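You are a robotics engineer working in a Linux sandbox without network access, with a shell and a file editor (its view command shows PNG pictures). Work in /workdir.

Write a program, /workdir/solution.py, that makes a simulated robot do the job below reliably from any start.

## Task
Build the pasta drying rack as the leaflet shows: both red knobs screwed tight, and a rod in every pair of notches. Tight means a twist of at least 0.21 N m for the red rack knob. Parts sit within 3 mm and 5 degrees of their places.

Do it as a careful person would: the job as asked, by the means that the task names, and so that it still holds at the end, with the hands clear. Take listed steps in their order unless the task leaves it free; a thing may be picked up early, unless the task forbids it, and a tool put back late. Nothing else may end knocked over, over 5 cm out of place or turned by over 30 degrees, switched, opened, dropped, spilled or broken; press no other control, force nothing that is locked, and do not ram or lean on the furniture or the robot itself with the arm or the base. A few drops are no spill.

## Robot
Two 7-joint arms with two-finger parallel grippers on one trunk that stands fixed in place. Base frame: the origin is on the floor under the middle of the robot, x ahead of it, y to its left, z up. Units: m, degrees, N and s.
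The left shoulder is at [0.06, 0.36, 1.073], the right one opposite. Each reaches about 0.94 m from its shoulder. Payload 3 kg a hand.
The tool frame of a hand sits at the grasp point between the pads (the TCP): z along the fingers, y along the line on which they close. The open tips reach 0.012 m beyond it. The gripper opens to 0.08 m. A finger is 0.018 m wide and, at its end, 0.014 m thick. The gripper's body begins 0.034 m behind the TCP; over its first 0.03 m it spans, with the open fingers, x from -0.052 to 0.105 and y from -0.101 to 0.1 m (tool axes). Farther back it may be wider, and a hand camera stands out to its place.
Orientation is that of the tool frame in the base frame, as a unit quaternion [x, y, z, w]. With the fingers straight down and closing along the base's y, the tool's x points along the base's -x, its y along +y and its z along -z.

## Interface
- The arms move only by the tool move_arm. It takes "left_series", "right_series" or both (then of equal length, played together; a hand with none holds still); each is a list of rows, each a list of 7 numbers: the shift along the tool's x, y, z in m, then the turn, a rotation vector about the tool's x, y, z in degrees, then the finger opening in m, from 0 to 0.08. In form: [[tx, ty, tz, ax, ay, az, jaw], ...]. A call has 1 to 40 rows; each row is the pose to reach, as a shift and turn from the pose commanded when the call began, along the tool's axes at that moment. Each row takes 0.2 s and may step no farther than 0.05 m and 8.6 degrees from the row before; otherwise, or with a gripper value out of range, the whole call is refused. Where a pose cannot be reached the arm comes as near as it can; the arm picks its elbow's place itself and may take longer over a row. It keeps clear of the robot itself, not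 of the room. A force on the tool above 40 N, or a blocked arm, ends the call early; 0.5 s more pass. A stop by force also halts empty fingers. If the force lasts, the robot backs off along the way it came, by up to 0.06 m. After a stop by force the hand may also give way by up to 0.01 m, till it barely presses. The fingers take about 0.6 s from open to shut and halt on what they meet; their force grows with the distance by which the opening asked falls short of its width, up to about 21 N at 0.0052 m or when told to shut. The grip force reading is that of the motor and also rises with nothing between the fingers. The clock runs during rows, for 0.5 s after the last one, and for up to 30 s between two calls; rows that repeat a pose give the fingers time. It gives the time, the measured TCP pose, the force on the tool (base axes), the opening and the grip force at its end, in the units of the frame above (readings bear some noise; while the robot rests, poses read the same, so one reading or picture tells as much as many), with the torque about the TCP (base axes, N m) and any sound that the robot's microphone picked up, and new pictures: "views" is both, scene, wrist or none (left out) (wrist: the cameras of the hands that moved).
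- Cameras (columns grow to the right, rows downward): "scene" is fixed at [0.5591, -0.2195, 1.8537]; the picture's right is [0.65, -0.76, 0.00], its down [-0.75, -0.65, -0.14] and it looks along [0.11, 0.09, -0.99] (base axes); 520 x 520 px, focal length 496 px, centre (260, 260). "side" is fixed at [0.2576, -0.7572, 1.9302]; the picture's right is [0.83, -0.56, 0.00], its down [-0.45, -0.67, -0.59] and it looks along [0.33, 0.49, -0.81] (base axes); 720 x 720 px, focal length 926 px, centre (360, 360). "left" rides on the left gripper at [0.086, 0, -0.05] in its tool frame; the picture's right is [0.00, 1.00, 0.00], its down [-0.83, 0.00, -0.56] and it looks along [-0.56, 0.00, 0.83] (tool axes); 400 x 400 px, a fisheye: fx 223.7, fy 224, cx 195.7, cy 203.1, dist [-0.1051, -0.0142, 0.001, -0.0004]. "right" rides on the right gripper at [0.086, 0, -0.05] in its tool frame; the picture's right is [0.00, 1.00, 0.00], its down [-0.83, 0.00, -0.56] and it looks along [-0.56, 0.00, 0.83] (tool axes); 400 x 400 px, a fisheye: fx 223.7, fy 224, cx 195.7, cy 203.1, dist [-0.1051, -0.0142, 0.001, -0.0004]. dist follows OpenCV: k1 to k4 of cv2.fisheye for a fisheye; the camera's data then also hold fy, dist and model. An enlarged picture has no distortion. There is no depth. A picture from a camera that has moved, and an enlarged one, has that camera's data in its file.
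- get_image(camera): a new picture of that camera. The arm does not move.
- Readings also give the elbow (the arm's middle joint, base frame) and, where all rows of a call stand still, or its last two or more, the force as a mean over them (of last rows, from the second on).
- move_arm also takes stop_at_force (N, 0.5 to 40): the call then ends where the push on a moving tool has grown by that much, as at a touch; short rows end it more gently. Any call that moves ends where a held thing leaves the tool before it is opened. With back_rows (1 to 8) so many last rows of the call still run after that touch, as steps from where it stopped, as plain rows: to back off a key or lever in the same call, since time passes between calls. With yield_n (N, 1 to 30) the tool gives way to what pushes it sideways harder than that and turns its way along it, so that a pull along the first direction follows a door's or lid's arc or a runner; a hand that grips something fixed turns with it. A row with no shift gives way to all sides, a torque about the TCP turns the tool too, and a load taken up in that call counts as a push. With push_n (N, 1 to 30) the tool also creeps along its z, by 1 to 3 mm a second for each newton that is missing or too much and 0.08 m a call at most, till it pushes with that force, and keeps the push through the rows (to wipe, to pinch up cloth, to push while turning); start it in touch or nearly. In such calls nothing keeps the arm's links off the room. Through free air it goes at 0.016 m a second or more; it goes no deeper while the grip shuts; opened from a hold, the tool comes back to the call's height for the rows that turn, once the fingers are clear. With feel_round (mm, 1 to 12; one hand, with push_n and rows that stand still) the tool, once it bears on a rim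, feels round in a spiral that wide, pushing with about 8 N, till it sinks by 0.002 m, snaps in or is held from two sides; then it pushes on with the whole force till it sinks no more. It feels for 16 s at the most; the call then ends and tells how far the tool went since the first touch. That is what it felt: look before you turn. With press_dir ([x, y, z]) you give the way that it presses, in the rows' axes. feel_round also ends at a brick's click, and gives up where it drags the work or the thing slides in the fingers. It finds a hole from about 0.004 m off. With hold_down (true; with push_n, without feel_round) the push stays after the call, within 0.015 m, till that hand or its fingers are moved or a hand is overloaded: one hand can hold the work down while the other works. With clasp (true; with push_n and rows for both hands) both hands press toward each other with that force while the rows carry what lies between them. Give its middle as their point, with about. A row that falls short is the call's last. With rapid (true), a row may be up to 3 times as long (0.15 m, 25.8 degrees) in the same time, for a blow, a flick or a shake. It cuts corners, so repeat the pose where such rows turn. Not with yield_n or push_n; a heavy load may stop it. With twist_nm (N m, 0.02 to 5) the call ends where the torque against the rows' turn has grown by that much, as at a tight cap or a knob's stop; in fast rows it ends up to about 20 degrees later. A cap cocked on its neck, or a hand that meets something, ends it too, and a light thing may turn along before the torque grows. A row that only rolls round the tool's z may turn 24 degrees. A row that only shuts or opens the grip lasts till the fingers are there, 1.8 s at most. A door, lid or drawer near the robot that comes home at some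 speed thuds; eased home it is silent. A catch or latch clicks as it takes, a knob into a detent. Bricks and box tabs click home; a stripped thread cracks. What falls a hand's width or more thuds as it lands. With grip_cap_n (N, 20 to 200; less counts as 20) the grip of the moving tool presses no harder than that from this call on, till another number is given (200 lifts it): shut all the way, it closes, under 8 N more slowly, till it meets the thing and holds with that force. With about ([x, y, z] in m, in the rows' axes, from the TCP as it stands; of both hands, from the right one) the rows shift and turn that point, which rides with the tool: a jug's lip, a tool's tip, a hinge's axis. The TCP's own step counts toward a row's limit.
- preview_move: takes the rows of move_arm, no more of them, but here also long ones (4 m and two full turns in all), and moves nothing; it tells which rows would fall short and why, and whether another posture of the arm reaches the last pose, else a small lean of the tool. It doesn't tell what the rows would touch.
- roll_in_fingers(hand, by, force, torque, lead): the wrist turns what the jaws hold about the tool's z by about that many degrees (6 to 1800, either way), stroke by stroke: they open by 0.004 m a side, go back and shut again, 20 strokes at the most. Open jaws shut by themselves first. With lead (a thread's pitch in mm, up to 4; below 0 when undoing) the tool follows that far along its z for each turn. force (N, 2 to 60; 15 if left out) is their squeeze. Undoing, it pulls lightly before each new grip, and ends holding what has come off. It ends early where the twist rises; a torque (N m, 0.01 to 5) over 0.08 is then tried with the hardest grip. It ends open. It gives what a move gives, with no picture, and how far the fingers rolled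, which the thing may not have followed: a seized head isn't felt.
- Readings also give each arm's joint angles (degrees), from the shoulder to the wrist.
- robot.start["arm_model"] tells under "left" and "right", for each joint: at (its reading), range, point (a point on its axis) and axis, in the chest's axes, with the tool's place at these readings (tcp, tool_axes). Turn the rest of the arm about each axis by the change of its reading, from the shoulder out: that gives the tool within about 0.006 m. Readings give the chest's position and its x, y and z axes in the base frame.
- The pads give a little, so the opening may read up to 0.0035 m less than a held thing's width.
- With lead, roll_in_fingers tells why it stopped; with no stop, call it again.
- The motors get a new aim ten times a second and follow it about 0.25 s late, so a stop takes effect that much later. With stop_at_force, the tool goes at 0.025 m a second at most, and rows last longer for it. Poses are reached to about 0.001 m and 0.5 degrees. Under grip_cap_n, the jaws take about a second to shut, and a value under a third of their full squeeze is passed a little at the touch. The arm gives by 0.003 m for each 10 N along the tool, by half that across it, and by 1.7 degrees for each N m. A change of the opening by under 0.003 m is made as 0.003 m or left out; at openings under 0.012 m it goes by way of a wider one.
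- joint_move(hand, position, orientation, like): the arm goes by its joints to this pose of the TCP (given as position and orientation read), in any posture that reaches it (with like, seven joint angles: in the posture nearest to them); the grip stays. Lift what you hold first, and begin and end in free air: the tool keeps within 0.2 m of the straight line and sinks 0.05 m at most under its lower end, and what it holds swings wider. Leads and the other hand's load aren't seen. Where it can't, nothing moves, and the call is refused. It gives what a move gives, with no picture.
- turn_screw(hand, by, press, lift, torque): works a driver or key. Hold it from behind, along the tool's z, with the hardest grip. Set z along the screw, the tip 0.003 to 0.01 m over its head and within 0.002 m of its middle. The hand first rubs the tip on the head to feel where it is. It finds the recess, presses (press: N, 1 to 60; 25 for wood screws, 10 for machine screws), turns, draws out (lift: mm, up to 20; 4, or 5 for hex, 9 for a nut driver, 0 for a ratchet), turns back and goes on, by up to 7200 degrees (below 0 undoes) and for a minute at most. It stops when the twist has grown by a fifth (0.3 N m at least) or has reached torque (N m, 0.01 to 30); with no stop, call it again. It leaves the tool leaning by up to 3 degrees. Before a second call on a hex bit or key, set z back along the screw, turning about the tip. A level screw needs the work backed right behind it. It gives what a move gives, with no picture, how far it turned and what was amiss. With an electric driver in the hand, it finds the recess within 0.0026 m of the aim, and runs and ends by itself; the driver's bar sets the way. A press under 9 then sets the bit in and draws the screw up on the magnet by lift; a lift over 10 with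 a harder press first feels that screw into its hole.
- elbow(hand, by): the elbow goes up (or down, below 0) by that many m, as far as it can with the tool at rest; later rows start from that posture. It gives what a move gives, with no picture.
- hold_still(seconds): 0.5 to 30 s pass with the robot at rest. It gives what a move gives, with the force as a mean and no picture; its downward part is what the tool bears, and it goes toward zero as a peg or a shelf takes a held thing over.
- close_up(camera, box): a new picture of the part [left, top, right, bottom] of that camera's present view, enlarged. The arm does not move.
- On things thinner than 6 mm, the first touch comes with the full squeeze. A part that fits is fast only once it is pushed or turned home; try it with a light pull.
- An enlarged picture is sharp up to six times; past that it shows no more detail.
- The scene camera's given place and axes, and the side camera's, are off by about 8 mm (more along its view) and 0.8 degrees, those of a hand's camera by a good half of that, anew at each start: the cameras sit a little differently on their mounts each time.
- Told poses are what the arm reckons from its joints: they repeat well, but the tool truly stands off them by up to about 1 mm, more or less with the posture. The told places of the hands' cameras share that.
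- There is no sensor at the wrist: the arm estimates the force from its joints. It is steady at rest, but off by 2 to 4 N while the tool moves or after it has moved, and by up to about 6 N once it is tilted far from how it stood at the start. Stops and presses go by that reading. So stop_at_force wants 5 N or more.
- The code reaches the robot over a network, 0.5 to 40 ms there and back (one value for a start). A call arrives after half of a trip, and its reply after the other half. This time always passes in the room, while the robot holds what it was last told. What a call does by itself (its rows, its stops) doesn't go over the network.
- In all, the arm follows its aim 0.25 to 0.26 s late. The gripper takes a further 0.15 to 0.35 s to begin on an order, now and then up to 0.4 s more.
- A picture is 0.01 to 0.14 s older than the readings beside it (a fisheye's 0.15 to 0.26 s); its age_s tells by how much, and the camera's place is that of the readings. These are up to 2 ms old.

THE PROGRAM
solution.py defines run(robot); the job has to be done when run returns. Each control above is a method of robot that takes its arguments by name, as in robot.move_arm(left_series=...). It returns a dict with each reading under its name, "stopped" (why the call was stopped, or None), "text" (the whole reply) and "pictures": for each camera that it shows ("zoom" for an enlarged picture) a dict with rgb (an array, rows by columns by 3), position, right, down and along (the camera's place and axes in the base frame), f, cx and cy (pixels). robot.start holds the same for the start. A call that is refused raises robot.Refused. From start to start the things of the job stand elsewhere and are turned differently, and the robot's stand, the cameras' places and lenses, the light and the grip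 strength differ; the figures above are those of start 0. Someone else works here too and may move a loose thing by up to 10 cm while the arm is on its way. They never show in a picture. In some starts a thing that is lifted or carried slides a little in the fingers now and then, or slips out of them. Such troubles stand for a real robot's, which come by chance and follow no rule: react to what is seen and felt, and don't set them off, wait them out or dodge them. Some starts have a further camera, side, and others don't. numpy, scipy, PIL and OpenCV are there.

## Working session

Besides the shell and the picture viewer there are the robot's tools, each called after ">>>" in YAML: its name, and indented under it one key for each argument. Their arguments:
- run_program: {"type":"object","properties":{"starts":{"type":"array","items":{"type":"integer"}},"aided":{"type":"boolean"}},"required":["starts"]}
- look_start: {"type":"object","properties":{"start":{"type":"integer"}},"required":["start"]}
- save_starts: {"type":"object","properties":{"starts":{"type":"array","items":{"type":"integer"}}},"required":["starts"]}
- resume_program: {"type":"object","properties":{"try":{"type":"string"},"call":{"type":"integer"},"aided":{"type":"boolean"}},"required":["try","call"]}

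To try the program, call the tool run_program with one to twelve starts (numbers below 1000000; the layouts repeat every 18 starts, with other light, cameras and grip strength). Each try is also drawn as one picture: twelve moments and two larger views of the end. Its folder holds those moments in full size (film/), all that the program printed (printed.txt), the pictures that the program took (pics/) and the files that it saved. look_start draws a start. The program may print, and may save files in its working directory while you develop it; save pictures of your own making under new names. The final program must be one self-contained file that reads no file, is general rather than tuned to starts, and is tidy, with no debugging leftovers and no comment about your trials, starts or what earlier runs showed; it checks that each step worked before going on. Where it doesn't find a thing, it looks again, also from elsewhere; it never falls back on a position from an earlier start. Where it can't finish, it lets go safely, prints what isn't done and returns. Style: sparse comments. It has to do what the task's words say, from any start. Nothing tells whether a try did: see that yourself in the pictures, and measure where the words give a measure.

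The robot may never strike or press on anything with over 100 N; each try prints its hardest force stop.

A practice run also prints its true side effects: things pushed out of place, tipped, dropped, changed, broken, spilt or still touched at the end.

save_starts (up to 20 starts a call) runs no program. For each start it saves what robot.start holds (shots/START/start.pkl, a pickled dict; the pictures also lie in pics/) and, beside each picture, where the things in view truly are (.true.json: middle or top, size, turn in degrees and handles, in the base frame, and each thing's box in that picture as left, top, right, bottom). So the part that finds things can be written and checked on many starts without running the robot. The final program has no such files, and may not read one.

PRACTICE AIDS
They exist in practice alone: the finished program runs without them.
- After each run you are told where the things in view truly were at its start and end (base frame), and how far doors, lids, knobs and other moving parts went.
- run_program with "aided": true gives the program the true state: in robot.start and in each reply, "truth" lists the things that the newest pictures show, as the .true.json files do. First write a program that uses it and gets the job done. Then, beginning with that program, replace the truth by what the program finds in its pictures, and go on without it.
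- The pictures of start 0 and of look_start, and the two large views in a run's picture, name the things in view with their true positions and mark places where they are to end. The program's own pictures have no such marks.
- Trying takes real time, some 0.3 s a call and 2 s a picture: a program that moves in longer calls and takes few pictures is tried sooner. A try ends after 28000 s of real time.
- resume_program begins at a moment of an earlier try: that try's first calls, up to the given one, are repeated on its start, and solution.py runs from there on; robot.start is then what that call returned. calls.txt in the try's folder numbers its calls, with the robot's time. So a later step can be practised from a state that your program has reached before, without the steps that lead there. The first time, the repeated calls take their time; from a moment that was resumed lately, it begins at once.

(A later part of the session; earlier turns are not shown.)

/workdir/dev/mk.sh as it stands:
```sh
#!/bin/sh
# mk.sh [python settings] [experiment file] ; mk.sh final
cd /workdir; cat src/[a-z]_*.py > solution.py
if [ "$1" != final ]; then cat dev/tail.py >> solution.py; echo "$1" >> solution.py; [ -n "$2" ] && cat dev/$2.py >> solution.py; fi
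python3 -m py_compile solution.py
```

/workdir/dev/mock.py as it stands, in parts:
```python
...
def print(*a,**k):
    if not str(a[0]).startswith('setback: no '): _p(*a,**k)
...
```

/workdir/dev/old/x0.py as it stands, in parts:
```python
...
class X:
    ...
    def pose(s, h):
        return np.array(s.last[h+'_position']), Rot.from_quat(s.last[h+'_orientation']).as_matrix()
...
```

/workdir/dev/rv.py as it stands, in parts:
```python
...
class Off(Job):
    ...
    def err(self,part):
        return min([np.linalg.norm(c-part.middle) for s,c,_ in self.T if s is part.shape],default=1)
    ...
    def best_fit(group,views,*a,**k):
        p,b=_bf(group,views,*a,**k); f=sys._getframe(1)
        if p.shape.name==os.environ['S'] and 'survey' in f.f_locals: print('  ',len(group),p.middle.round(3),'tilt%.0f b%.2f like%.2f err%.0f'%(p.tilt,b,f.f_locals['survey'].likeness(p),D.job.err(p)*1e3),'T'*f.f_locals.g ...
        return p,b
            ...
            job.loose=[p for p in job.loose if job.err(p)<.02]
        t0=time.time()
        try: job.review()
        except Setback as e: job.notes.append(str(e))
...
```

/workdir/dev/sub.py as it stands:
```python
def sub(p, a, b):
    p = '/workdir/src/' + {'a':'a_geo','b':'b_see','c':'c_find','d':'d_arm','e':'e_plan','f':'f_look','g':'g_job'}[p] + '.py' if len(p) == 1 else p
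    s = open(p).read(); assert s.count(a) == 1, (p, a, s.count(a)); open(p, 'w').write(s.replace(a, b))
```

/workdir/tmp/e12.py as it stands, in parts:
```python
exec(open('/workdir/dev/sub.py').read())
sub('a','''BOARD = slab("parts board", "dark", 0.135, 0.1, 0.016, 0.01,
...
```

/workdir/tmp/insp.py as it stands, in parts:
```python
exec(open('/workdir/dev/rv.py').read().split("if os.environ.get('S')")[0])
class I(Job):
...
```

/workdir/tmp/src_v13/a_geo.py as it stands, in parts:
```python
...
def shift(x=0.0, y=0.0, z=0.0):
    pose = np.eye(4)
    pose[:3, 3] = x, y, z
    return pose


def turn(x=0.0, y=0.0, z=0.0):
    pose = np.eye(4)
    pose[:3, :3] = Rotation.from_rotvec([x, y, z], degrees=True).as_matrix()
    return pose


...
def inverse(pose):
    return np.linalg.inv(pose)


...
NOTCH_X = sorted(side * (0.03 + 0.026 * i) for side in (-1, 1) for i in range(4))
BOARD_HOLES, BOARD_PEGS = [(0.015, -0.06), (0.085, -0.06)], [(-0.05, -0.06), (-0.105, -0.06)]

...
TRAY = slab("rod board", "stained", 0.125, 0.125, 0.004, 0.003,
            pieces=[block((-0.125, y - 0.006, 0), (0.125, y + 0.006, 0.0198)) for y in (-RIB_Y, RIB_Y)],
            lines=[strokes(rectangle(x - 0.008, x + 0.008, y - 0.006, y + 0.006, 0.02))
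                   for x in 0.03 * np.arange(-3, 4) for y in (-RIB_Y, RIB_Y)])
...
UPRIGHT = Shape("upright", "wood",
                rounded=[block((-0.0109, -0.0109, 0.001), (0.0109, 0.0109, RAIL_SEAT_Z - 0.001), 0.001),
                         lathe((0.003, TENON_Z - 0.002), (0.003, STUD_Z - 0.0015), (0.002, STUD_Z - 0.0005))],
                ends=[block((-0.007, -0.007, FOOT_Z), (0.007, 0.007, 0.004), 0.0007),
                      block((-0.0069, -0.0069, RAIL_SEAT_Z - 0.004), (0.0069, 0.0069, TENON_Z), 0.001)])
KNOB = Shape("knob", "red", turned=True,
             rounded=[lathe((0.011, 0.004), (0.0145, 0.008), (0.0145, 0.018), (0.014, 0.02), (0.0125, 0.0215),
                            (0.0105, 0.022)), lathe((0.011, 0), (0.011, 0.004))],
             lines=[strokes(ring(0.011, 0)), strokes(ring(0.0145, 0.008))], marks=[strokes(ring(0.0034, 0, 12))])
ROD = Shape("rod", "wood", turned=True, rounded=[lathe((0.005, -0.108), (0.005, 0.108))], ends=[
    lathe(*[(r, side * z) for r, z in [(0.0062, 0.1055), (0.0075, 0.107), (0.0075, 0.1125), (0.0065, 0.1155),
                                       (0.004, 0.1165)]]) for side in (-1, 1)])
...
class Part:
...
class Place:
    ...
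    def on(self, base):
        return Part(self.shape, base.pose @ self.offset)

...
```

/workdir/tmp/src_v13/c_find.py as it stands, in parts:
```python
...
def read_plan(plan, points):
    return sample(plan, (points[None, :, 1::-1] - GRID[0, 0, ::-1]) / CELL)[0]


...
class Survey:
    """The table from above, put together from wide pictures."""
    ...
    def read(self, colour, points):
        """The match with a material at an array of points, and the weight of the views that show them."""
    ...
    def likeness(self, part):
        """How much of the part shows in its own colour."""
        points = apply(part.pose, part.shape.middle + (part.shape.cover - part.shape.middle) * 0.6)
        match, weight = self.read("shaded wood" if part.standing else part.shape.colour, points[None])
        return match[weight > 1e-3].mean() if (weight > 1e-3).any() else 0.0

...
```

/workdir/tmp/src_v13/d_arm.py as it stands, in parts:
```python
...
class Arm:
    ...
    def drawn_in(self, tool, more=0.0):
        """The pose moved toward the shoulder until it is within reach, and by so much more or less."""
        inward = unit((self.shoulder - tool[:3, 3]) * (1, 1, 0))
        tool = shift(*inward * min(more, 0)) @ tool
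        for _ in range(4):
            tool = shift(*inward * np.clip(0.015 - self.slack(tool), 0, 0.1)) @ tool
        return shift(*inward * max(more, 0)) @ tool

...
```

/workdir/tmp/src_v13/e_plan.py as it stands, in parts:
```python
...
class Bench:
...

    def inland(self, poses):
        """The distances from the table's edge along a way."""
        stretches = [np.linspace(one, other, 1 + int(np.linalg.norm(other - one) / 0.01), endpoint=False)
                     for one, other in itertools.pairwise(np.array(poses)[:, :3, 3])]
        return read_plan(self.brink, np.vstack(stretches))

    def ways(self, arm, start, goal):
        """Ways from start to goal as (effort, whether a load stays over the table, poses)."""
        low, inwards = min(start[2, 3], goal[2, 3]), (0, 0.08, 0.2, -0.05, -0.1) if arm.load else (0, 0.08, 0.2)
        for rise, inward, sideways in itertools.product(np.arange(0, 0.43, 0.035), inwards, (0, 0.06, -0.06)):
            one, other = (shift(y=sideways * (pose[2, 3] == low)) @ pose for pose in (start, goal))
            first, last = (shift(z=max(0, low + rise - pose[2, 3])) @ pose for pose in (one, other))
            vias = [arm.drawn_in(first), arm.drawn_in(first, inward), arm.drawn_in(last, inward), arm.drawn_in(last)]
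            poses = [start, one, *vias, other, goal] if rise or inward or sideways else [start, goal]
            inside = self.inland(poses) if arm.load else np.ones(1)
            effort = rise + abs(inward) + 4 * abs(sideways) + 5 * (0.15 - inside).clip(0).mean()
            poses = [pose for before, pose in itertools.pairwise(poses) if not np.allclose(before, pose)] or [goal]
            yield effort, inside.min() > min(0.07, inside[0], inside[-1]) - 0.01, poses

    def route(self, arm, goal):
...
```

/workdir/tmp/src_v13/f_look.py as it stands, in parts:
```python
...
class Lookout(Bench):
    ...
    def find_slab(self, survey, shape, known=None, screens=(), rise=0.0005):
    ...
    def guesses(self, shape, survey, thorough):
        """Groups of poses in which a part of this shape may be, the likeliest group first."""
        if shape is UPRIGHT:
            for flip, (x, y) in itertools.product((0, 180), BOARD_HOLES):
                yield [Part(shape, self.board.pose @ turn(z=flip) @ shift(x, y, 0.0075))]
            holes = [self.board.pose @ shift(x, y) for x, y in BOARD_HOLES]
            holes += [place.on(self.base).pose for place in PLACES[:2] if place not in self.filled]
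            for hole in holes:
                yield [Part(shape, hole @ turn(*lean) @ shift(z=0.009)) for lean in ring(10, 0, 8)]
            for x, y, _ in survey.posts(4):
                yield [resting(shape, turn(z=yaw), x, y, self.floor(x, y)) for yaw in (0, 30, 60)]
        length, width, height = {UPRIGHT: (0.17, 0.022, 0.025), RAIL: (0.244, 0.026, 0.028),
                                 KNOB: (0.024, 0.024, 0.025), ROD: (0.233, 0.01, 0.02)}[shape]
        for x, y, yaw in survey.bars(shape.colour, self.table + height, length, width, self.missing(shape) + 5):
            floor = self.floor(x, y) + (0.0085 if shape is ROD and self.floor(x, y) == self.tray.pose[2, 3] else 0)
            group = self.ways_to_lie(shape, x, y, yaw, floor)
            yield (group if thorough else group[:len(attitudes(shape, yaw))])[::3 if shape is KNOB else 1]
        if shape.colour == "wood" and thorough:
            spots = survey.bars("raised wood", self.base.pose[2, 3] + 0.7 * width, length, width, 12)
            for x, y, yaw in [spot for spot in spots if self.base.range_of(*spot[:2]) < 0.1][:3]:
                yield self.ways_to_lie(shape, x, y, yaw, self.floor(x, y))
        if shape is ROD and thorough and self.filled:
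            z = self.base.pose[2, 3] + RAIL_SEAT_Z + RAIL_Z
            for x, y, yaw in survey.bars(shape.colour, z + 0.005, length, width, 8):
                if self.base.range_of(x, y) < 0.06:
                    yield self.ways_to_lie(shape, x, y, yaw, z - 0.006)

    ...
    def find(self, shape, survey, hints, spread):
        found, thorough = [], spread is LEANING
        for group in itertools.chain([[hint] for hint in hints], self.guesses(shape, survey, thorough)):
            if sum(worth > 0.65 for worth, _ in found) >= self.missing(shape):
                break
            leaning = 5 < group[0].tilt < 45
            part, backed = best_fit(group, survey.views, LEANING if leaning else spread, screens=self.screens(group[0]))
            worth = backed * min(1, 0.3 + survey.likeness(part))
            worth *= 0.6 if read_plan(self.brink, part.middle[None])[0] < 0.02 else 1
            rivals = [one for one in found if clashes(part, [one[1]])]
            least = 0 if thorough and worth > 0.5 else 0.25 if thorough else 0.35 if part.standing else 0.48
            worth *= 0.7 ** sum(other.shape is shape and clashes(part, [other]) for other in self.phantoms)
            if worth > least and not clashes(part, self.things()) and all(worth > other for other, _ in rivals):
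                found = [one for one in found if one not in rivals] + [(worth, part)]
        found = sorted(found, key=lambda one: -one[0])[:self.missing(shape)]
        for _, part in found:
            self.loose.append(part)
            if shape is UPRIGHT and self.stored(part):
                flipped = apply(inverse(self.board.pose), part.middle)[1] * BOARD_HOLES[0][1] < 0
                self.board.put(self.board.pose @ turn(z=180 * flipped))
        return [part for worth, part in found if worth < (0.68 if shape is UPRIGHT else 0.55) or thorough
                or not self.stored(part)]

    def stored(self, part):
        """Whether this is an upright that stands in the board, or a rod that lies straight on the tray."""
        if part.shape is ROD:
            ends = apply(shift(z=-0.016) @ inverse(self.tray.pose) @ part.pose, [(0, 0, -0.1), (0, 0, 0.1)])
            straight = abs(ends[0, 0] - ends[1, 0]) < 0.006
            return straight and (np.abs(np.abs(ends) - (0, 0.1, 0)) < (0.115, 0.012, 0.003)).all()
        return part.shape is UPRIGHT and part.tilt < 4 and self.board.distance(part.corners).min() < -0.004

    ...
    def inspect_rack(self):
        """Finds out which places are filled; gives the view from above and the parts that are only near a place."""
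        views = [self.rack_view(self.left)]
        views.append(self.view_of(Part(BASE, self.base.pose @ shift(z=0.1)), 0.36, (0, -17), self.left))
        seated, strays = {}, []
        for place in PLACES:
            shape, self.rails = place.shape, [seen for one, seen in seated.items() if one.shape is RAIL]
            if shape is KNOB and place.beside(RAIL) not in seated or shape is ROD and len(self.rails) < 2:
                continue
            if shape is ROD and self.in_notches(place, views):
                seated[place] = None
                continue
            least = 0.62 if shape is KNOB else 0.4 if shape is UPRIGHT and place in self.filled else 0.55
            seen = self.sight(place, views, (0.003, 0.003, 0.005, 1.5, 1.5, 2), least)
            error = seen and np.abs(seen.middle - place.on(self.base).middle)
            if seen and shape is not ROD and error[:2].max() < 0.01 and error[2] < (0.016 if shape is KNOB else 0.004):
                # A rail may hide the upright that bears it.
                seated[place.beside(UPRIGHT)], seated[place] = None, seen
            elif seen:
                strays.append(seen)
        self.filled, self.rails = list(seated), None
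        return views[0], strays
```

```bash
cd /workdir; sh dev/mk.sh "MAX_SETBACKS=6" >/dev/null; python - <<'E'
s=open('dev/rv.py').read()
s=s.replace("        t0=time.time()\n","""        if job.tray is None:
            job.slabs_=None; job.tray=job.find_slab(Survey(job.V[:7],.7405),TRAY); first=(None,job.tray)
        sv=Survey(job.V[:7],job.table); job.tray=job.find_slab(sv,TRAY,job.tray); out=[]
        for x in 0.03*np.arange(-3.5,4):
            g=Part(ROD,job.tray.pose@shift(x,0,.016)@turn(x=90)); p,b=best_fit([g],job.V[:7],(0.002,0.002,0.0007,.5,.5,1),screens=[job.tray])
            out.append('%s%.2f/%.2f'%('+' if job.err(g)<.008 else '-',b,sv.likeness(p)))
        print(run,c,' '.join(out),flush=True); continue
""")
open('tmp/gv.py','w').write(s)
E
ls -d runs/04[5-8]* runs/050* runs/052* | xargs -n1 basename | tr '\n' ' '; timeout 550 python tmp/gv.py 052_start107 052_start121 052_start110 052_start106 2>&1 | tail -30
```

```text
046_start41 047_start41 048_start43 048_start44 048_start45 048_start48 048_start51 048_start52 048_start54 048_start59 050_start51 052_start106 052_start107 052_start110 052_start121 052_start107 2 +0.97/0.35 +0.97/0.39 +0.93/0.60 +0.95/0.78 +0.94/0.77 +0.95/0.77 +0.93/0.77 +0.92/0.79
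Traceback (most recent call last):
  File "/workdir/tmp/gv.py", line 50, in <module>
    job.phantoms=[]; job.clutter=CL if n else 0.0
                                 ^^
NameError: name 'CL' is not defined. Did you mean: 'L'?
```

```bash
cd /workdir; sed -i 's/job.clutter=CL if n else 0.0/job.clutter=0.0/' tmp/gv.py; timeout 570 python tmp/gv.py 052_start107 052_start121 048_start43 048_start44 048_start45 048_start51 048_start52 048_start54 048_start59 050_start51 047_start41 2>&1 | tail -40
```

```text
052_start107 2 +0.97/0.35 +0.97/0.39 +0.93/0.60 +0.95/0.78 +0.94/0.77 +0.95/0.77 +0.93/0.77 +0.92/0.79
052_start107 148 +0.94/0.37 +0.97/0.38 +0.93/0.66 +0.94/0.80 +0.92/0.78 +0.89/0.79 +0.89/0.77 +0.84/0.79
052_start107 679 +0.94/0.28 -0.42/0.14 -0.42/0.13 -0.39/0.20 -0.35/0.26 -0.44/0.27 -0.46/0.17 -0.36/0.31
052_start107 713 +0.97/0.32 -0.39/0.21 -0.31/0.27 -0.39/0.25 -0.31/0.30 -0.36/0.35 -0.44/0.22 -0.35/0.32
052_start121 2 +0.92/0.35 +0.92/0.37 +0.93/0.47 +0.94/0.58 +0.94/0.54 +0.94/0.55 +0.93/0.59 +0.90/0.58
052_start121 206 +0.92/0.52 +0.94/0.49 +0.94/0.68 +0.95/0.78 +0.94/0.73 +0.94/0.78 +0.94/0.76 +0.87/0.75
052_start121 286 +0.96/0.52 +0.95/0.48 +0.93/0.70 +0.93/0.77 +0.94/0.75 +0.94/0.78 +0.92/0.76 +0.92/0.74
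052_start121 541 +0.92/0.50 +0.93/0.57 +0.93/0.75 +0.95/0.79 +0.95/0.81 +0.91/0.82 +0.93/0.79 +0.89/0.77
052_start121 1009 -0.43/0.09 +0.92/0.76 +0.93/0.85 +0.94/0.80 +0.93/0.84 +0.91/0.83 +0.92/0.79 +0.88/0.75
048_start43 2 +0.87/0.64 +0.87/0.62 +0.85/0.67 +0.87/0.69 +0.86/0.64 +0.83/0.63 +0.79/0.61 +0.71/0.61
048_start44 2 +0.96/0.48 +0.98/0.53 +0.98/0.79 +0.98/0.81 +0.94/0.82 +0.97/0.81 +0.95/0.80 +0.94/0.78
048_start44 579 -0.47/0.04 -0.37/0.05 -0.35/0.13 -0.29/0.27 -0.36/0.17 +0.90/0.70 +0.91/0.69 +0.95/0.66
048_start45 2 +0.96/0.52 +0.97/0.52 +0.95/0.73 +0.97/0.78 +0.96/0.83 +0.97/0.82 +0.98/0.79 +0.99/0.77
048_start51 2 +0.78/0.41 +0.96/0.37 +0.97/0.39 +0.97/0.42 +0.97/0.42 +0.98/0.38 +0.98/0.37 +0.97/0.40
048_start51 331 +0.79/0.40 +0.93/0.35 +0.92/0.39 +0.94/0.42 +0.95/0.42 +0.95/0.36 +0.91/0.44 +0.95/0.52
048_start52 2 +0.96/0.38 +0.92/0.40 +0.91/0.64 +0.91/0.83 +0.88/0.82 +0.88/0.81 +0.86/0.80 +0.79/0.81
048_start54 2 +0.98/0.49 +0.98/0.48 +0.98/0.48 +0.99/0.49 +0.99/0.51 +0.98/0.50 +0.98/0.49 +0.93/0.50
048_start54 80 +0.99/0.52 +0.97/0.51 +0.98/0.49 +0.98/0.50 +0.97/0.53 +0.99/0.52 +0.95/0.50 +0.92/0.50
048_start54 190 +0.98/0.49 +0.96/0.51 +0.95/0.49 +0.99/0.51 +0.97/0.52 +0.97/0.52 +0.96/0.50 +0.94/0.50
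048_start54 680 +0.99/0.47 +0.98/0.49 +0.98/0.46 +0.98/0.46 +0.96/0.49 +0.93/0.51 +0.94/0.49 +0.91/0.49
048_start59 2 +0.93/0.44 +0.89/0.45 +0.89/0.50 +0.84/0.50 +0.82/0.49 +0.82/0.47 +0.80/0.47 +0.72/0.48
047_start41 109 +0.97/0.61 +0.95/0.61 +0.95/0.66 +0.94/0.64 +0.94/0.64 +0.94/0.62 +0.92/0.60 +0.88/0.60
```

```bash
cd /workdir; cat tmp/expo.py | head -40; python - <<'E'
exec(open('/workdir/dev/sub.py').read())
sub('f','''        length, width, height = {UPRIGHT: (0.17''','''        if shape is ROD and not thorough:
            for x in GROOVE_X:
                yield [Part(shape, self.tray.pose @ shift(x, 0, GROOVE_Z) @ turn(x=90))]
        length, width, height = {UPRIGHT: (0.17''')
sub('f','''            worth = backed * min(1, 0.3 + survey.likeness(part))
''','''            plain = shape is ROD and backed > 0.68 and self.stored(part)
            worth = backed * (1 if plain else min(1, 0.3 + survey.likeness(part)))
''')
sub('f','shift(z=-0.016) @ inverse(self.tray.pose)','shift(z=-GROOVE_Z) @ inverse(self.tray.pose)')
sub('a','BOARD_HOLES, BOARD_PEGS =','GROOVE_X, GROOVE_Z = 0.03 * np.arange(-3.5, 4), 0.016\nBOARD_HOLES, BOARD_PEGS =')
sub('f','''            error = seen and np.abs(seen.middle - place.on(self.base).middle)
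            if seen and shape is not ROD and error[:2].max() < 0.01 and error[2] < (0.016 if shape is KNOB else 0.004):
''','''            error = seen and seen.middle - place.on(self.base).middle
            highest = 0.016 if shape is KNOB else 0.009 if place in self.filled else 0.004
            if seen and shape is not ROD and np.abs(error[:2]).max() < 0.01 and error[2] < highest:
''')
E
grep -n "def drawn_in" -A12 src/d_arm.py; grep -n "def path" -A16 src/d_arm.py
```

```text
src=open('/workdir/dev/mock.py').read().split('for s in eval')[0]
exec(src)
old=Mock.route
def route(self,arm,goal):
    t=time.time(); poses=old(self,arm,goal); self.cpu=getattr(self,'cpu',0)+time.time()-t
    if arm.load:
        P=np.array(arm.path([arm.tool,*poses],.04))[:,:3,3]; d=read_plan(self.brink,P)
        if len(P)>2: self.risk=getattr(self,'risk',[])+[(arm.load.name,(.5*np.exp(-d/.06)).clip(max=1).mean(),len(P),P[:,2].max())]
    return poses
Mock.route=route
tot={}
for s in eval(sys.argv[1]):
    m=Mock(s)
    try: m.build(); m.park()
    except KeyboardInterrupt: pass
    r={}
    for n,v,l,z in m.risk: r[n]=r.get(n,0)+v; tot[n]=tot.get(n,0)+v
    print(s,m.undone() or 'OK','cpu %.0f sim %d'%(m.cpu,m.rows*.2),{k:round(float(v),2) for k,v in r.items()},'knob z',[round(float(z),2) for n,v,l,z in m.risk if n=='knob'],' '.join(n for n in m.notes if '@' in n),flush=True)
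print(tot)
103:    def drawn_in(self, tool, more=0.0):
104-        """The pose moved toward the shoulder until it is within reach, and by so much more or less."""
105-        inward = unit((self.shoulder - tool[:3, 3]) * (1, 1, 0))
106-        tool = shift(*inward * min(more, 0)) @ tool
107-        for _ in range(4):
108-            tool = shift(*inward * np.clip(0.015 - self.slack(tool), 0, 0.1)) @ tool
109-        return shift(*inward * max(more, 0)) @ tool
110-
111-    def path(self, poses, step=0.03, angle=8.0):
112-        rows = []
113-        for one, other in itertools.pairwise(map(self.coordinates, poses)):
114-            change = other - one
115-            count = max(np.linalg.norm(change[:3]) / step, (np.linalg.norm(change[3:6]) + abs(change[6])) / angle)
111:    def path(self, poses, step=0.03, angle=8.0):
112-        rows = []
113-        for one, other in itertools.pairwise(map(self.coordinates, poses)):
114-            change = other - one
115-            count = max(np.linalg.norm(change[:3]) / step, (np.linalg.norm(change[3:6]) + abs(change[6])) / angle)
116-            for c in np.linspace(one, other, max(1, int(np.ceil(count))) + 1)[1:]:
117-                rows.append(shift(*c[:3]) @ turn(*c[3:6]) @ turn(z=c[6]) @ DOWN)
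118-        return rows
119-
120-    def body(self, tool, opening):
121-        """Points that stand for the fingers, the hand and the forearm; BODY_RADII holds their radii."""
122-        finger, wrist, along = FINGER_POINTS + (0, opening / 2, 0), self.wrist(tool), self.forearm(tool)
123-        inner = self.sign * unit(np.cross(self.shoulder - wrist, tool[:3, 2]))
124-        balls = [wrist + sideways * inner + back * along for sideways, back in
125-                 [(0, 0), (0.075, 0), (0.08, 0.06), (0.08, 0.12), (0, 0.1), (0, 0.18), (0, 0.26)]]
126-        return np.vstack([apply(tool, np.vstack([finger, finger * (1, -1, 1), HAND, NECK])), balls])
127-
```

```bash
cd /workdir; sed -i 's/(.5\*np.exp(-d\/.06)).clip(max=1).mean()/(np.exp(-d\/(.03+.2*(P[:,2]-.76)))).clip(max=1).mean()/' tmp/expo.py; sh dev/mk.sh "MAX_SETBACKS=6" >/dev/null; N=32 timeout 280 python tmp/expo.py "[2,4,7,12]" 2>&1 | tail -5
python - <<'E'
exec(open('/workdir/dev/sub.py').read())
sub('e','''    def inland(self, poses):
        """The distances from the table's edge along a way."""
        stretches = [np.linspace(one, other, 1 + int(np.linalg.norm(other - one) / 0.01), endpoint=False)
                     for one, other in itertools.pairwise(np.array(poses)[:, :3, 3])]
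        return read_plan(self.brink, np.vstack(stretches))

    def ways(self, arm, start, goal):
        """Ways from start to goal as (effort, whether a load stays over the table, poses)."""
        low, inwards = min(start[2, 3], goal[2, 3]), (0, 0.08, 0.2, -0.05, -0.1) if arm.load else (0, 0.08, 0.2)
        for rise, inward, sideways in itertools.product(np.arange(0, 0.43, 0.035), inwards, (0, 0.06, -0.06)):
            one, other = (shift(y=sideways * (pose[2, 3] == low)) @ pose for pose in (start, goal))
            first, last = (shift(z=max(0, low + rise - pose[2, 3])) @ pose for pose in (one, other))
            vias = [arm.drawn_in(first), arm.drawn_in(first, inward), arm.drawn_in(last, inward), arm.drawn_in(last)]
            poses = [start, one, *vias, other, goal] if rise or inward or sideways else [start, goal]
            inside = self.inland(poses) if arm.load else np.ones(1)
            effort = rise + abs(inward) + 4 * abs(sideways) + 5 * (0.15 - inside).clip(0).mean()
            poses = [pose for before, pose in itertools.pairwise(poses) if not np.allclose(before, pose)] or [goal]
            yield effort, inside.min() > min(0.07, inside[0], inside[-1]) - 0.01, poses
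''','''    def hazard(self, poses):
        """How high and near the table's edge a way leads, and whether it stays over the table."""
        points = np.vstack([np.linspace(one, other, 1 + int(np.linalg.norm(other - one) / 0.01), endpoint=False)
                            for one, other in itertools.pairwise(np.array(poses)[:, :3, 3])])
        inside = read_plan(self.brink, points)
        return ((0.1 + 0.5 * (points[:, 2] - self.table) - inside).clip(0).mean(),
                inside.min() > min(0.07, inside[0], inside[-1]) - 0.01)

    def ways(self, arm, start, goal):
        """Ways from start to goal as (effort, whether a load stays over the table, poses)."""
        low, high = sorted((start, goal), key=lambda pose: pose[2, 3])
        inwards, level_runs = [0, 0.08, 0.2], [(0, shift()), (0.24, shift(y=0.06)), (0.24, shift(y=-0.06))]
        if arm.load:
            inwards += [-0.05, -0.1]
            level_runs += [(0.02, shift(*share * (high - low)[:2, 3] + (out, 0)))
                           for share, out in [(0.3, 0), (0.55, 0), (0.2, 0.06)]]
        for rise, inward, (extra, run) in itertools.product(np.arange(0, 0.43, 0.035), inwards, level_runs):
            one, other = (run @ pose if pose[2, 3] == low[2, 3] else pose for pose in (start, goal))
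            first, last = (shift(z=max(0, low[2, 3] + rise - pose[2, 3])) @ pose for pose in (one, other))
            vias = [arm.drawn_in(first), arm.drawn_in(first, inward), arm.drawn_in(last, inward), arm.drawn_in(last)]
            poses = [start, one, *vias, other, goal] if rise or inward or extra else [start, goal]
            hazard, over_table = self.hazard(poses) if arm.load else (0, True)
            poses = [pose for before, pose in itertools.pairwise(poses) if not np.allclose(before, pose)] or [goal]
            yield rise + abs(inward) + extra + 5 * hazard, over_table, poses
''')
E
sh dev/mk.sh "MAX_SETBACKS=6" >/dev/null; N=32 timeout 280 python tmp/expo.py "[2,4,7,12]" 2>&1 | tail -5
```

```text
2 OK cpu 5 sim 428 {'knob': 0.61, 'upright': 0.17, 'rail': 0.41, 'rod': 1.04} knob z [0.93, 0.8, 1.02, 1.0] knoL25>46@0.68,0.58 knoL25>46@0.72,0.57
4 OK cpu 5 sim 384 {'upright': 0.13, 'knob': 0.39, 'rail': 0.25, 'rod': 1.12} knob z [0.83, 1.02, 1.0] knoL0>0@0.72,0.58
7 OK cpu 6 sim 432 {'knob': 0.56, 'upright': 0.16, 'rail': 0.26, 'rod': 1.04} knob z [1.0, 0.8, 1.02, 1.0] knoL25>46@0.66,0.64 knoL25>46@0.68,0.65
12 OK cpu 5 sim 441 {'knob': 0.57, 'upright': 0.21, 'rail': 0.16, 'rod': 0.9} knob z [0.86, 0.83, 0.8, 0.83, 1.0, 1.0] knoL25>46@0.65,0.65 knoL25>46@0.75,0.62 knoL25>46@0.65,0.62 knoL25>46@0.74,0.59
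{'knob': np.float64(2.1325944378724166), 'upright': np.float64(0.6713554830596281), 'rail': np.float64(1.0842591398951367), 'rod': np.float64(4.104550036388811)}
2 OK cpu 8 sim 435 {'knob': 0.51, 'upright': 0.17, 'rail': 0.3, 'rod': 0.82} knob z [0.93, 0.8, 1.02, 1.0] knoL25>46@0.68,0.58 knoL25>46@0.72,0.57
4 OK cpu 8 sim 394 {'upright': 0.11, 'knob': 0.32, 'rail': 0.18, 'rod': 0.91} knob z [0.83, 1.02, 1.0] knoL0>0@0.72,0.58
7 OK cpu 8 sim 440 {'knob': 0.41, 'upright': 0.16, 'rail': 0.21, 'rod': 0.79} knob z [1.0, 0.8, 1.02, 1.0] knoL25>46@0.66,0.64 knoL25>46@0.68,0.65
12 OK cpu 9 sim 449 {'knob': 0.5, 'upright': 0.21, 'rail': 0.12, 'rod': 0.79} knob z [0.86, 0.83, 0.8, 0.83, 1.0, 1.0] knoL25>46@0.65,0.65 knoL25>46@0.75,0.62 knoL25>46@0.65,0.62 knoL25>46@0.74,0.59
{'knob': np.float64(1.7449801313219446), 'upright': np.float64(0.6556801500486246), 'rail': np.float64(0.8102047999879426), 'rod': np.float64(3.3102923532800115)}
```

```bash
cd /workdir; awk 'length>120' src/*.py; (N=32 timeout 560 python dev/mock.py "range(0,9)" > tmp/m1.txt 2>&1 &) ; N=32 timeout 560 python dev/mock.py "range(9,18)" > tmp/m2.txt 2>&1; sleep 5; cat tmp/m1.txt tmp/m2.txt | cut -c1-110
```

```text
0 OK cpu 16 sim 466 short 0.000 slack 0.009 knoL25>46@0.70,0.53 knoL25>25@0.65,0.60 knoL0>0@0.72,0.51 knoL25>4
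1 OK cpu 13 sim 418 short 0.000 slack 0.015 knoL25>46@0.63,0.65 knoL47>25@0.71,0.66 knoL25>46@0.63,0.65 uprL20
2 OK cpu 13 sim 435 short 0.000 slack 0.015 knoL25>46@0.68,0.58 knoL25>46@0.72,0.57 uprL20>20 [l sl20 hole-0.0
3 OK cpu 14 sim 460 short 0.000 slack 0.015 knoL47>25@0.65,0.66 knoL25>46@0.69,0.66 uprL20>20 [l sl20 hole-0.0
4 OK cpu 10 sim 394 short 0.000 slack 0.009 uprL20>20 [l sl20 hole-0.09 turn7 run(-0.000,-0.113) turn0] tow(0.
5 OK cpu 16 sim 435 short 0.000 slack 0.015 slide raiL8>8@0.72,0.58 knoL47>25@0.70,0.54 tip knoL25>46@0.62,0.5
6 OK cpu 14 sim 406 short 0.000 slack 0.005 knoL25>46@0.63,0.65 knoL25>46@0.70,0.61 uprL20>20 [l sl20 hole+0.0
7 OK cpu 14 sim 440 short 0.000 slack 0.015 slide tip knoL25>46@0.66,0.64 knoL25>46@0.68,0.65 uprL20>20 [l sl2
8 OK cpu 13 sim 435 short 0.000 slack 0.015 knoL0>0@0.72,0.56 knoL25>46@0.72,0.57 uprL20>20 [r sl20 hole+0.09 
9 OK cpu 17 sim 440 short 0.000 slack 0.015 knoL25>46@0.72,0.60 knoL25>46@0.72,0.57 uprL20>20 [r sl20 hole-0.0
10 OK cpu 14 sim 421 short 0.000 slack 0.015 knoL25>46@0.70,0.55 knoL25>46@0.72,0.53 uprL20>20 [l sl20 hole+0.
11 OK cpu 10 sim 383 short 0.000 slack 0.015 uprL20>20 [l sl20 hole-0.09 turn-7 run(-0.088,0.000) turn7] tow(0
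12 OK cpu 20 sim 449 short 0.000 slack 0.015 knoL25>46@0.65,0.65 knoL25>46@0.75,0.62 knoL25>46@0.65,0.62 knoL2
13 OK cpu 13 sim 429 short 0.000 slack 0.015 knoL47>25@0.65,0.63 knoL25>46@0.65,0.65 uprL20>20 [l sl20 hole-0.
14 OK cpu 10 sim 373 short 0.000 slack 0.015 uprL20>20 [l sl20 hole+0.09 turn14 run(0.087,-0.000) turn67] tow(
15 OK cpu 12 sim 424 short 0.000 slack 0.015 uprL20>20 knoL0>25@0.72,0.59 knoL25>46@0.72,0.60 [l sl20 hole+0.0
16 OK cpu 15 sim 445 short 0.000 slack 0.015 knoL25>46@0.65,0.60 knoL0>0@0.74,0.56 knoL25>46@0.67,0.62 knoL25>
17 OK cpu 10 sim 370 short 0.000 slack 0.015 uprL20>20 [l sl20 hole-0.09 turn59 run(-0.062,0.000) turn7] tow(0
```

```bash
cd /workdir; timeout 500 python dev/rv.py 052_start107 052_start121 048_start44 2>&1 | cut -c1-220 | sed 's/board.*tray//' ; cp -r src tmp/src_v14; sh dev/mk.sh final; tail -12 solution.py; python -m pyflakes solution.py 2>&1 | head
```

```text
052_start107 2 8s  [ 0.768 -0.277] 1 rai~1 rai~1 kno~1 kno~1 | missing {} off []
052_start107 148 3s s0 rai~1 rai~1 kno~0 kno~1 | missing {} off []
052_start107 679 2s s0 | missing {} off []
052_start107 713 2s s0 | missing {} off []
052_start121 2 8s  [ 0.766 -0.245] 1 rai~1 rai~1 kno~2 kno~1 | missing {} off []
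052_start121 206 3s s0 rai~2 rai~2 kno~1 kno~1 | missing {} off []
052_start121 286 4s s0 rai~2 rai~2 kno~1 kno~1 | missing {} off []
052_start121 541 4s s0 upr~1 rai~2 rai~2 kno~1 kno~1 | missing {} off []
052_start121 1009 3s s0 | missing {} off []
048_start44 2 8s  [ 0.77 -0.32] -0 rai~1 rai~1 kno~1 kno~2 | missing {} off []
048_start44 579 5s s0 rod~4 | missing {} off []
                self.tight &= set(self.filled)


def run(robot):
    job = Job(robot)
    job.build()
    for step in job.let_go, job.park:
        try:
            step()
        except Setback as setback:
            print(f"setback: {setback}")
    print("not done: " + "; ".join(job.undone()) if job.undone() else "the rack is built")
python3.13: No module named pyflakes
```

>>> run_program:
  starts: [111,112,113,114,115,116]

```text
start 111: the program ran to its end; ended at 1173 s after 714 calls; force stops 0; side effects: none; picture: runs/053_start111/film.png
truly, at the start (base frame, m): pasta rack base middle [0.801, 0.142, 0.755], turned -42.0 degrees; pasta rack upright middle [0.81, 0.384, 0.843], turned -102.0 degrees; notched rail middle [0.739, 0.546, 0.765], turned 90.0 degrees; pasta rack upright middle [0.742, 0.398, 0.843], turned -102.0 degrees; notched rail middle [0.697, 0.48, 0.765], turned -102.0 degrees; drying rod middle [0.666, -0.168, 0.76], turned 172.0 degrees; drying rod middle [0.694, -0.172, 0.76], turned -8.0 degrees; drying rod middle [0.725, -0.176, 0.76], turned 172.0 degrees; drying rod middle [0.755, -0.181, 0.76], turned 172.0 degrees; drying rod middle [0.784, -0.185, 0.76], turned 172.0 degrees; drying rod middle [0.814, -0.189, 0.76], turned 172.0 degrees; drying rod middle [0.843, -0.194, 0.76], turned -8.0 degrees; drying rod middle [0.873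, -0.198, 0.76], turned 172.0 degrees; red rack knob middle [0.695, 0.33, 0.751], turned -32.0 degrees; red rack knob middle [0.698, 0.432, 0.767], turned 65.0 degrees; rod board middle [0.769, -0.183, 0.752], turned -98.0 degrees
truly, at the end (base frame, m): pasta rack base middle [0.689, 0.107, 0.755], turned 20.0 degrees; pasta rack upright middle [0.604, 0.077, 0.85], turned -69.0 degrees; notched rail middle [0.773, 0.137, 0.929], turned 20.0 degrees; pasta rack upright middle [0.773, 0.137, 0.85], turned -162.0 degrees; notched rail middle [0.604, 0.077, 0.929], turned -161.0 degrees; drying rod middle [0.653, 0.209, 0.934], turned 110.0 degrees; drying rod middle [0.661, 0.184, 0.934], turned 110.0 degrees; drying rod middle [0.67, 0.16, 0.934], turned 110.0 degrees; drying rod middle [0.679, 0.135, 0.934], turned 110.0 degrees; drying rod middle [0.698, 0.078, 0.934], turned 110.0 degrees; drying rod middle [0.707, 0.055, 0.934], turned 110.0 degrees; drying rod middle [0.716, 0.029, 0.934], turned 110.0 degrees; drying rod middle [0.725, 0.005, 0.934], turned 109.0 degrees; red rack knob middle [0.604, 0.077, 0.949], turned 86.0 degrees; red rack knob middle [0.773, 0.137, 0.949], turned 60.0 degrees; orange tea towel middle [0.718, -0.477, 0.761], its own corners [[0.66, -0.375, 0.741], [0.747, -0.406, 0.741], [0.809, -0.423, 0.741], [0.709, -0.587, 0.741]], 25% lying open
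the rack is built

start 112: the program ran to its end; ended at 918 s after 546 calls; force stops 0; side effects: none; picture: runs/053_start112/film.png
truly, at the start (base frame, m): pasta rack base middle [0.789, 0.089, 0.755], turned -95.0 degrees; pasta rack upright middle [0.835, 0.317, 0.843], turned -88.0 degrees; notched rail middle [0.697, 0.433, 0.765], turned -91.0 degrees; pasta rack upright middle [0.765, 0.314, 0.843], turned -88.0 degrees; notched rail middle [0.748, 0.386, 0.765], turned -88.0 degrees; drying rod middle [0.668, -0.288, 0.76], turned 170.0 degrees; drying rod middle [0.697, -0.293, 0.76], turned -10.0 degrees; drying rod middle [0.728, -0.298, 0.76], turned 170.0 degrees; drying rod middle [0.757, -0.303, 0.76], turned 170.0 degrees; drying rod middle [0.787, -0.308, 0.76], turned 170.0 degrees; drying rod middle [0.816, -0.313, 0.76], turned 170.0 degrees; drying rod middle [0.845, -0.318, 0.76], turned -10.0 degrees; drying rod middle [0.876, -0.323, 0.76], turned 170.0 degrees; red rack knob middle [0.682, 0.276, 0.767], turned 27.0 degrees; red rack knob middle [0.625, 0.292, 0.767], turned 98.0 degrees; rod board middle [0.771, -0.305, 0.752], turned -100.0 degrees
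truly, at the end (base frame, m): pasta rack base middle [0.699, 0.088, 0.755], turned -82.0 degrees; pasta rack upright middle [0.71, -0.001, 0.85], turned -82.0 degrees; notched rail middle [0.711, -0.001, 0.929], turned -83.0 degrees; pasta rack upright middle [0.686, 0.177, 0.85], turned -171.0 degrees; notched rail middle [0.686, 0.177, 0.929], turned -83.0 degrees; drying rod middle [0.805, 0.101, 0.934], turned 8.0 degrees; drying rod middle [0.78, 0.098, 0.934], turned 8.0 degrees; drying rod middle [0.754, 0.095, 0.934], turned 8.0 degrees; drying rod middle [0.728, 0.092, 0.934], turned 8.0 degrees; drying rod middle [0.669, 0.085, 0.934], turned -172.0 degrees; drying rod middle [0.643, 0.081, 0.934], turned 8.0 degrees; drying rod middle [0.617, 0.078, 0.934], turned 7.0 degrees; drying rod middle [0.591, 0.075, 0.934], turned 8.0 degrees; red rack knob middle [0.686, 0.177, 0.949], turned 7.0 degrees; red rack knob middle [0.71, -0.001, 0.949], turned 100.0 degrees; orange tea towel middle [0.718, -0.577, 0.761], its own corners [[0.66, -0.475, 0.741], [0.747, -0.506, 0.741], [0.809, -0.523, 0.741], [0.709, -0.687, 0.741]], 25% lying open
the rack is built

start 113: the program ran to its end; ended at 1285 s after 801 calls; force stops 0; side effects: none; picture: runs/053_start113/film.png
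truly, at the start (base frame, m): pasta rack base middle [0.726, 0.048, 0.755], turned -99.0 degrees; pasta rack upright middle [0.857, 0.305, 0.843], turned -99.0 degrees; notched rail middle [0.795, 0.447, 0.765], turned -99.0 degrees; pasta rack upright middle [0.788, 0.316, 0.843], turned -99.0 degrees; notched rail middle [0.737, 0.263, 0.753], turned -101.0 degrees; drying rod middle [0.671, -0.319, 0.76], turned -166.0 degrees; drying rod middle [0.699, -0.312, 0.76], turned 14.0 degrees; drying rod middle [0.729, -0.305, 0.76], turned -166.0 degrees; drying rod middle [0.759, -0.298, 0.76], turned -166.0 degrees; drying rod middle [0.788, -0.291, 0.76], turned -166.0 degrees; drying rod middle [0.817, -0.284, 0.76], turned -166.0 degrees; drying rod middle [0.845, -0.277, 0.76], turned 14.0 degrees; drying rod middle [0.875, -0.269, 0.76], turned -166.0 degrees; red rack knob middle [0.693, 0.344, 0.767], turned -122.0 degrees; red rack knob middle [0.605, 0.363, 0.751], turned -57.0 degrees
truly, at the end (base frame, m): pasta rack base middle [0.725, 0.048, 0.755], turned -98.0 degrees; pasta rack upright middle [0.737, 0.137, 0.85], turned 173.0 degrees; notched rail middle [0.737, 0.137, 0.929], turned -99.0 degrees; pasta rack upright middle [0.713, -0.042, 0.85], turned 174.0 degrees; notched rail middle [0.713, -0.042, 0.929], turned -99.0 degrees; drying rod middle [0.832, 0.032, 0.934], turned -8.0 degrees; drying rod middle [0.806, 0.035, 0.934], turned -8.0 degrees; drying rod middle [0.781, 0.039, 0.934], turned -8.0 degrees; drying rod middle [0.755, 0.043, 0.934], turned -8.0 degrees; drying rod middle [0.695, 0.053, 0.934], turned 172.0 degrees; drying rod middle [0.67, 0.057, 0.934], turned -8.0 degrees; drying rod middle [0.644, 0.061, 0.934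], turned -8.0 degrees; drying rod middle [0.618, 0.065, 0.934], turned -8.0 degrees; red rack knob middle [0.713, -0.042, 0.949], turned 110.0 degrees; red rack knob middle [0.737, 0.137, 0.949], turned 92.0 degrees; orange tea towel middle [0.718, -0.577, 0.761], its own corners [[0.66, -0.475, 0.741], [0.747, -0.506, 0.741], [0.809, -0.523, 0.741], [0.709, -0.687, 0.741]], 25% lying open
setback: stopped in row 4 (left hand): the held thing left the tool; the commanded pose is now the measured one
the rack is built

start 114: the program ran to its end; ended at 1190 s after 761 calls; force stops 0; side effects: none; picture: runs/053_start114/film.png
truly, at the start (base frame, m): pasta rack base middle [0.734, 0.121, 0.755], turned -137.0 degrees; pasta rack upright middle [0.854, 0.374, 0.843], turned -90.0 degrees; notched rail middle [0.768, 0.503, 0.765], turned -90.0 degrees; pasta rack upright middle [0.784, 0.373, 0.843], turned -90.0 degrees; notched rail middle [0.705, 0.453, 0.765], turned 93.0 degrees; drying rod middle [0.666, -0.241, 0.76], turned 179.0 degrees; drying rod middle [0.695, -0.241, 0.76], turned -1.0 degrees; drying rod middle [0.726, -0.242, 0.76], turned 179.0 degrees; drying rod middle [0.756, -0.242, 0.76], turned 179.0 degrees; drying rod middle [0.786, -0.243, 0.76], turned 179.0 degrees; drying rod middle [0.816, -0.243, 0.76], turned 179.0 degrees; drying rod middle [0.845, -0.244, 0.76], turned -1.0 degrees; drying rod middle [0.876, -0.244, 0.76], turned 179.0 degrees; red rack knob middle [0.677, 0.292, 0.751], turned -148.0 degrees; red rack knob middle [0.664, 0.373, 0.767], turned -90.0 degrees; rod board middle [0.77, -0.243, 0.752], turned -91.0 degrees
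truly, at the end (base frame, m): pasta rack base middle [0.705, 0.092, 0.755], turned -128.0 degrees; pasta rack upright middle [0.76, 0.163, 0.85], turned -130.0 degrees; notched rail middle [0.649, 0.021, 0.929], turned -129.0 degrees; pasta rack upright middle [0.649, 0.021, 0.85], turned -127.0 degrees; notched rail middle [0.76, 0.163, 0.929], turned 52.0 degrees; drying rod middle [0.79, 0.025, 0.934], turned 142.0 degrees; drying rod middle [0.769, 0.041, 0.934], turned -38.0 degrees; drying rod middle [0.749, 0.057, 0.934], turned -38.0 degrees; drying rod middle [0.728, 0.074, 0.934], turned -38.0 degrees; drying rod middle [0.681, 0.111, 0.934], turned 142.0 degrees; drying rod middle [0.662, 0.128, 0.934], turned -38.0 degrees; drying rod middle [0.64, 0.143, 0.934], turned -38.0 degrees; drying rod middle [0.62, 0.159, 0.934], turned -38.0 degrees; red rack knob middle [0.649, 0.021, 0.949], turned -175.0 degrees; red rack knob middle [0.76, 0.163, 0.949], turned -104.0 degrees; orange tea towel middle [0.718, -0.527, 0.761], its own corners [[0.66, -0.425, 0.741], [0.747, -0.456, 0.741], [0.809, -0.473, 0.741], [0.709, -0.637, 0.741]], 25% lying open
setback: stopped in row 4 (left hand): the held thing left the tool; the commanded pose is now the measured one
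the rack is built

start 115: the program ran to its end; ended at 2185 s after 1323 calls; force stops 0; side effects: none; picture: runs/053_start115/film.png
truly, at the start (base frame, m): pasta rack base middle [0.738, 0.11, 0.755], turned -164.0 degrees; pasta rack upright middle [0.855, 0.32, 0.843], turned -90.0 degrees; notched rail middle [0.85, 0.508, 0.753], turned -79.0 degrees; pasta rack upright middle [0.785, 0.32, 0.843], turned -90.0 degrees; notched rail middle [0.684, 0.401, 0.765], turned 79.0 degrees; drying rod middle [0.666, -0.27, 0.76], turned 180.0 degrees; drying rod middle [0.694, -0.27, 0.76], turned 0.0 degrees; drying rod middle [0.726, -0.27, 0.76], turned 180.0 degrees; drying rod middle [0.756, -0.27, 0.76], turned 180.0 degrees; drying rod middle [0.786, -0.27, 0.76], turned 180.0 degrees; drying rod middle [0.816, -0.27, 0.76], turned 180.0 degrees; drying rod middle [0.844, -0.27, 0.76], turned 0.0 degrees; drying rod middle [0.876, -0.27, 0.76], turned 180.0 degrees; red rack knob middle [0.667, 0.294, 0.767], turned 78.0 degrees; red rack knob middle [0.776, 0.242, 0.751], turned 157.0 degrees; rod board middle [0.77, -0.27, 0.752], turned -90.0 degrees
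truly, at the end (base frame, m): pasta rack base middle [0.705, 0.08, 0.755], turned -133.0 degrees; pasta rack upright middle [0.767, 0.145, 0.85], turned -132.0 degrees; notched rail middle [0.644, 0.014, 0.929], turned -133.0 degrees; pasta rack upright middle [0.644, 0.014, 0.85], turned -135.0 degrees; notched rail middle [0.767, 0.145, 0.929], turned 47.0 degrees; drying rod middle [0.625, 0.153, 0.934], turned 137.0 degrees; drying rod middle [0.785, 0.007, 0.934], turned -43.0 degrees; drying rod middle [0.765, 0.024, 0.934], turned -43.0 degrees; drying rod middle [0.747, 0.042, 0.934], turned -43.0 degrees; drying rod middle [0.728, 0.059, 0.934], turned -43.0 degrees; drying rod middle [0.684, 0.1, 0.934], turned 137.0 degrees; drying rod middle [0.665, 0.118, 0.934], turned -43.0 degrees; drying rod middle [0.645, 0.136, 0.934], turned -43.0 degrees; red rack knob middle [0.767, 0.145, 0.949], turned -148.0 degrees; red rack knob middle [0.644, 0.014, 0.949], turned -62.0 degrees; orange tea towel middle [0.718, -0.577, 0.761], its own corners [[0.66, -0.475, 0.741], [0.747, -0.506, 0.741], [0.809, -0.523, 0.741], [0.709, -0.687, 0.741]], 25% lying open
setback: the rail does not go home
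setback: stopped in row 4 (right hand): the held thing left the tool; the commanded pose is now the measured one
setback: stopped in row 8 (right hand): the held thing left the tool; the commanded pose is now the measured one
setback: stopped in row 7 (right hand): the held thing left the tool; the commanded pose is now the measured one
setback: one rod was not found
setback: one rod was not found
setback: one rod was not found
the rack is built

start 116: the program ran to its end; ended at 1140 s after 677 calls; force stops 0; side effects: none; picture: runs/053_start116/film.png
truly, at the start (base frame, m): pasta rack base middle [0.766, -0.006, 0.755], turned -146.0 degrees; pasta rack upright middle [0.86, 0.263, 0.843], turned -88.0 degrees; notched rail middle [0.69, 0.445, 0.749], turned 95.0 degrees; pasta rack upright middle [0.79, 0.261, 0.843], turned -88.0 degrees; notched rail middle [0.773, 0.332, 0.765], turned -88.0 degrees; drying rod middle [0.666, -0.32, 0.76], turned 180.0 degrees; drying rod middle [0.694, -0.32, 0.76], turned 0.0 degrees; drying rod middle [0.726, -0.32, 0.76], turned 180.0 degrees; drying rod middle [0.756, -0.32, 0.76], turned 180.0 degrees; drying rod middle [0.786, -0.32, 0.76], turned 180.0 degrees; drying rod middle [0.816, -0.32, 0.76], turned 180.0 degrees; drying rod middle [0.844, -0.32, 0.76], turned 0.0 degrees; drying rod middle [0.876, -0.32, 0.76], turned 180.0 degrees; red rack knob middle [0.715, 0.184, 0.753], turned 139.0 degrees; red rack knob middle [0.654, 0.235, 0.767], turned 18.0 degrees; rod board middle [0.77, -0.32, 0.752], turned -90.0 degrees
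truly, at the end (base frame, m): pasta rack base middle [0.746, 0.014, 0.755], turned -120.0 degrees; pasta rack upright middle [0.791, 0.092, 0.85], turned -121.0 degrees; notched rail middle [0.701, -0.064, 0.929], turned 60.0 degrees; pasta rack upright middle [0.701, -0.064, 0.85], turned -118.0 degrees; notched rail middle [0.791, 0.092, 0.929], turned -120.0 degrees; drying rod middle [0.84, -0.041, 0.934], turned -30.0 degrees; drying rod middle [0.817, -0.028, 0.934], turned -30.0 degrees; drying rod middle [0.795, -0.015, 0.934], turned -30.0 degrees; drying rod middle [0.773, -0.001, 0.934], turned -30.0 degrees; drying rod middle [0.721, 0.029, 0.934], turned 150.0 degrees; drying rod middle [0.698, 0.043, 0.934], turned -30.0 degrees; drying rod middle [0.675, 0.055, 0.934], turned -30.0 degrees; drying rod middle [0.653, 0.068, 0.934], turned -30.0 degrees; red rack knob middle [0.701, -0.064, 0.949], turned 106.0 degrees; red rack knob middle [0.791, 0.092, 0.949], turned -75.0 degrees; orange tea towel middle [0.718, -0.627, 0.761], its own corners [[0.66, -0.525, 0.741], [0.747, -0.556, 0.741], [0.809, -0.573, 0.741], [0.709, -0.737, 0.741]], 25% lying open
the rack is built
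```

```bash
cd /workdir; cat dev/sweeps.py | head -20; python dev/sweeps.py 053_start115; head -c 600 runs/053_start115/calls.txt; grep -n "left the tool" runs/053_start115/calls.txt | cut -c1-200
```

```text
import sys,glob,json,os,numpy as np
for run in sys.argv[1:]:
    F=sorted((int(os.path.basename(f).split('_')[0]),f) for f in glob.glob(f'/workdir/runs/{run}/pics/*_zoom.json'))
    out=[]
    for i,(n,f) in enumerate(F):
        j=json.load(open(f))
        if j['position'][1]<-.47 and j['position'][2]>1.1 and j['along'][2]<-.99 and abs(j['f']-240)<8: out.append((F[i-1][0] if i else 0,n))
    print(run,out)
053_start115 [(0, 8), (535, 544), (848, 861), (1022, 1035), (1101, 1114), (1219, 1222), (1266, 1272), (1316, 1322)]
1 1.3 s move_arm
2 2.4 s move_arm
3 5.2 s move_arm
4 10.6 s move_arm
5 11.6 s hold_still
6 11.6 s close_up
7 13.2 s move_arm
8 14.2 s hold_still
9 14.2 s close_up
10 15.8 s move_arm
11 16.8 s hold_still
12 16.9 s close_up
13 21.6 s move_arm
14 26.6 s move_arm
15 27.6 s hold_still
16 27.6 s close_up
17 30.0 s move_arm
18 31.0 s hold_still
19 31.0 s close_up
20 32.8 s move_arm
21 33.8 s hold_still
22 33.8 s close_up
23 35.6 s move_arm
24 36.6 s hold_still
25 36.6 s close_up
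26 43.2 s move_arm
27 48.6 s move_arm
28 49.6 s hold_still
29 49.6 s close_up
30 53.4 s move_arm
31 54.4 s hold_still
32 54
```

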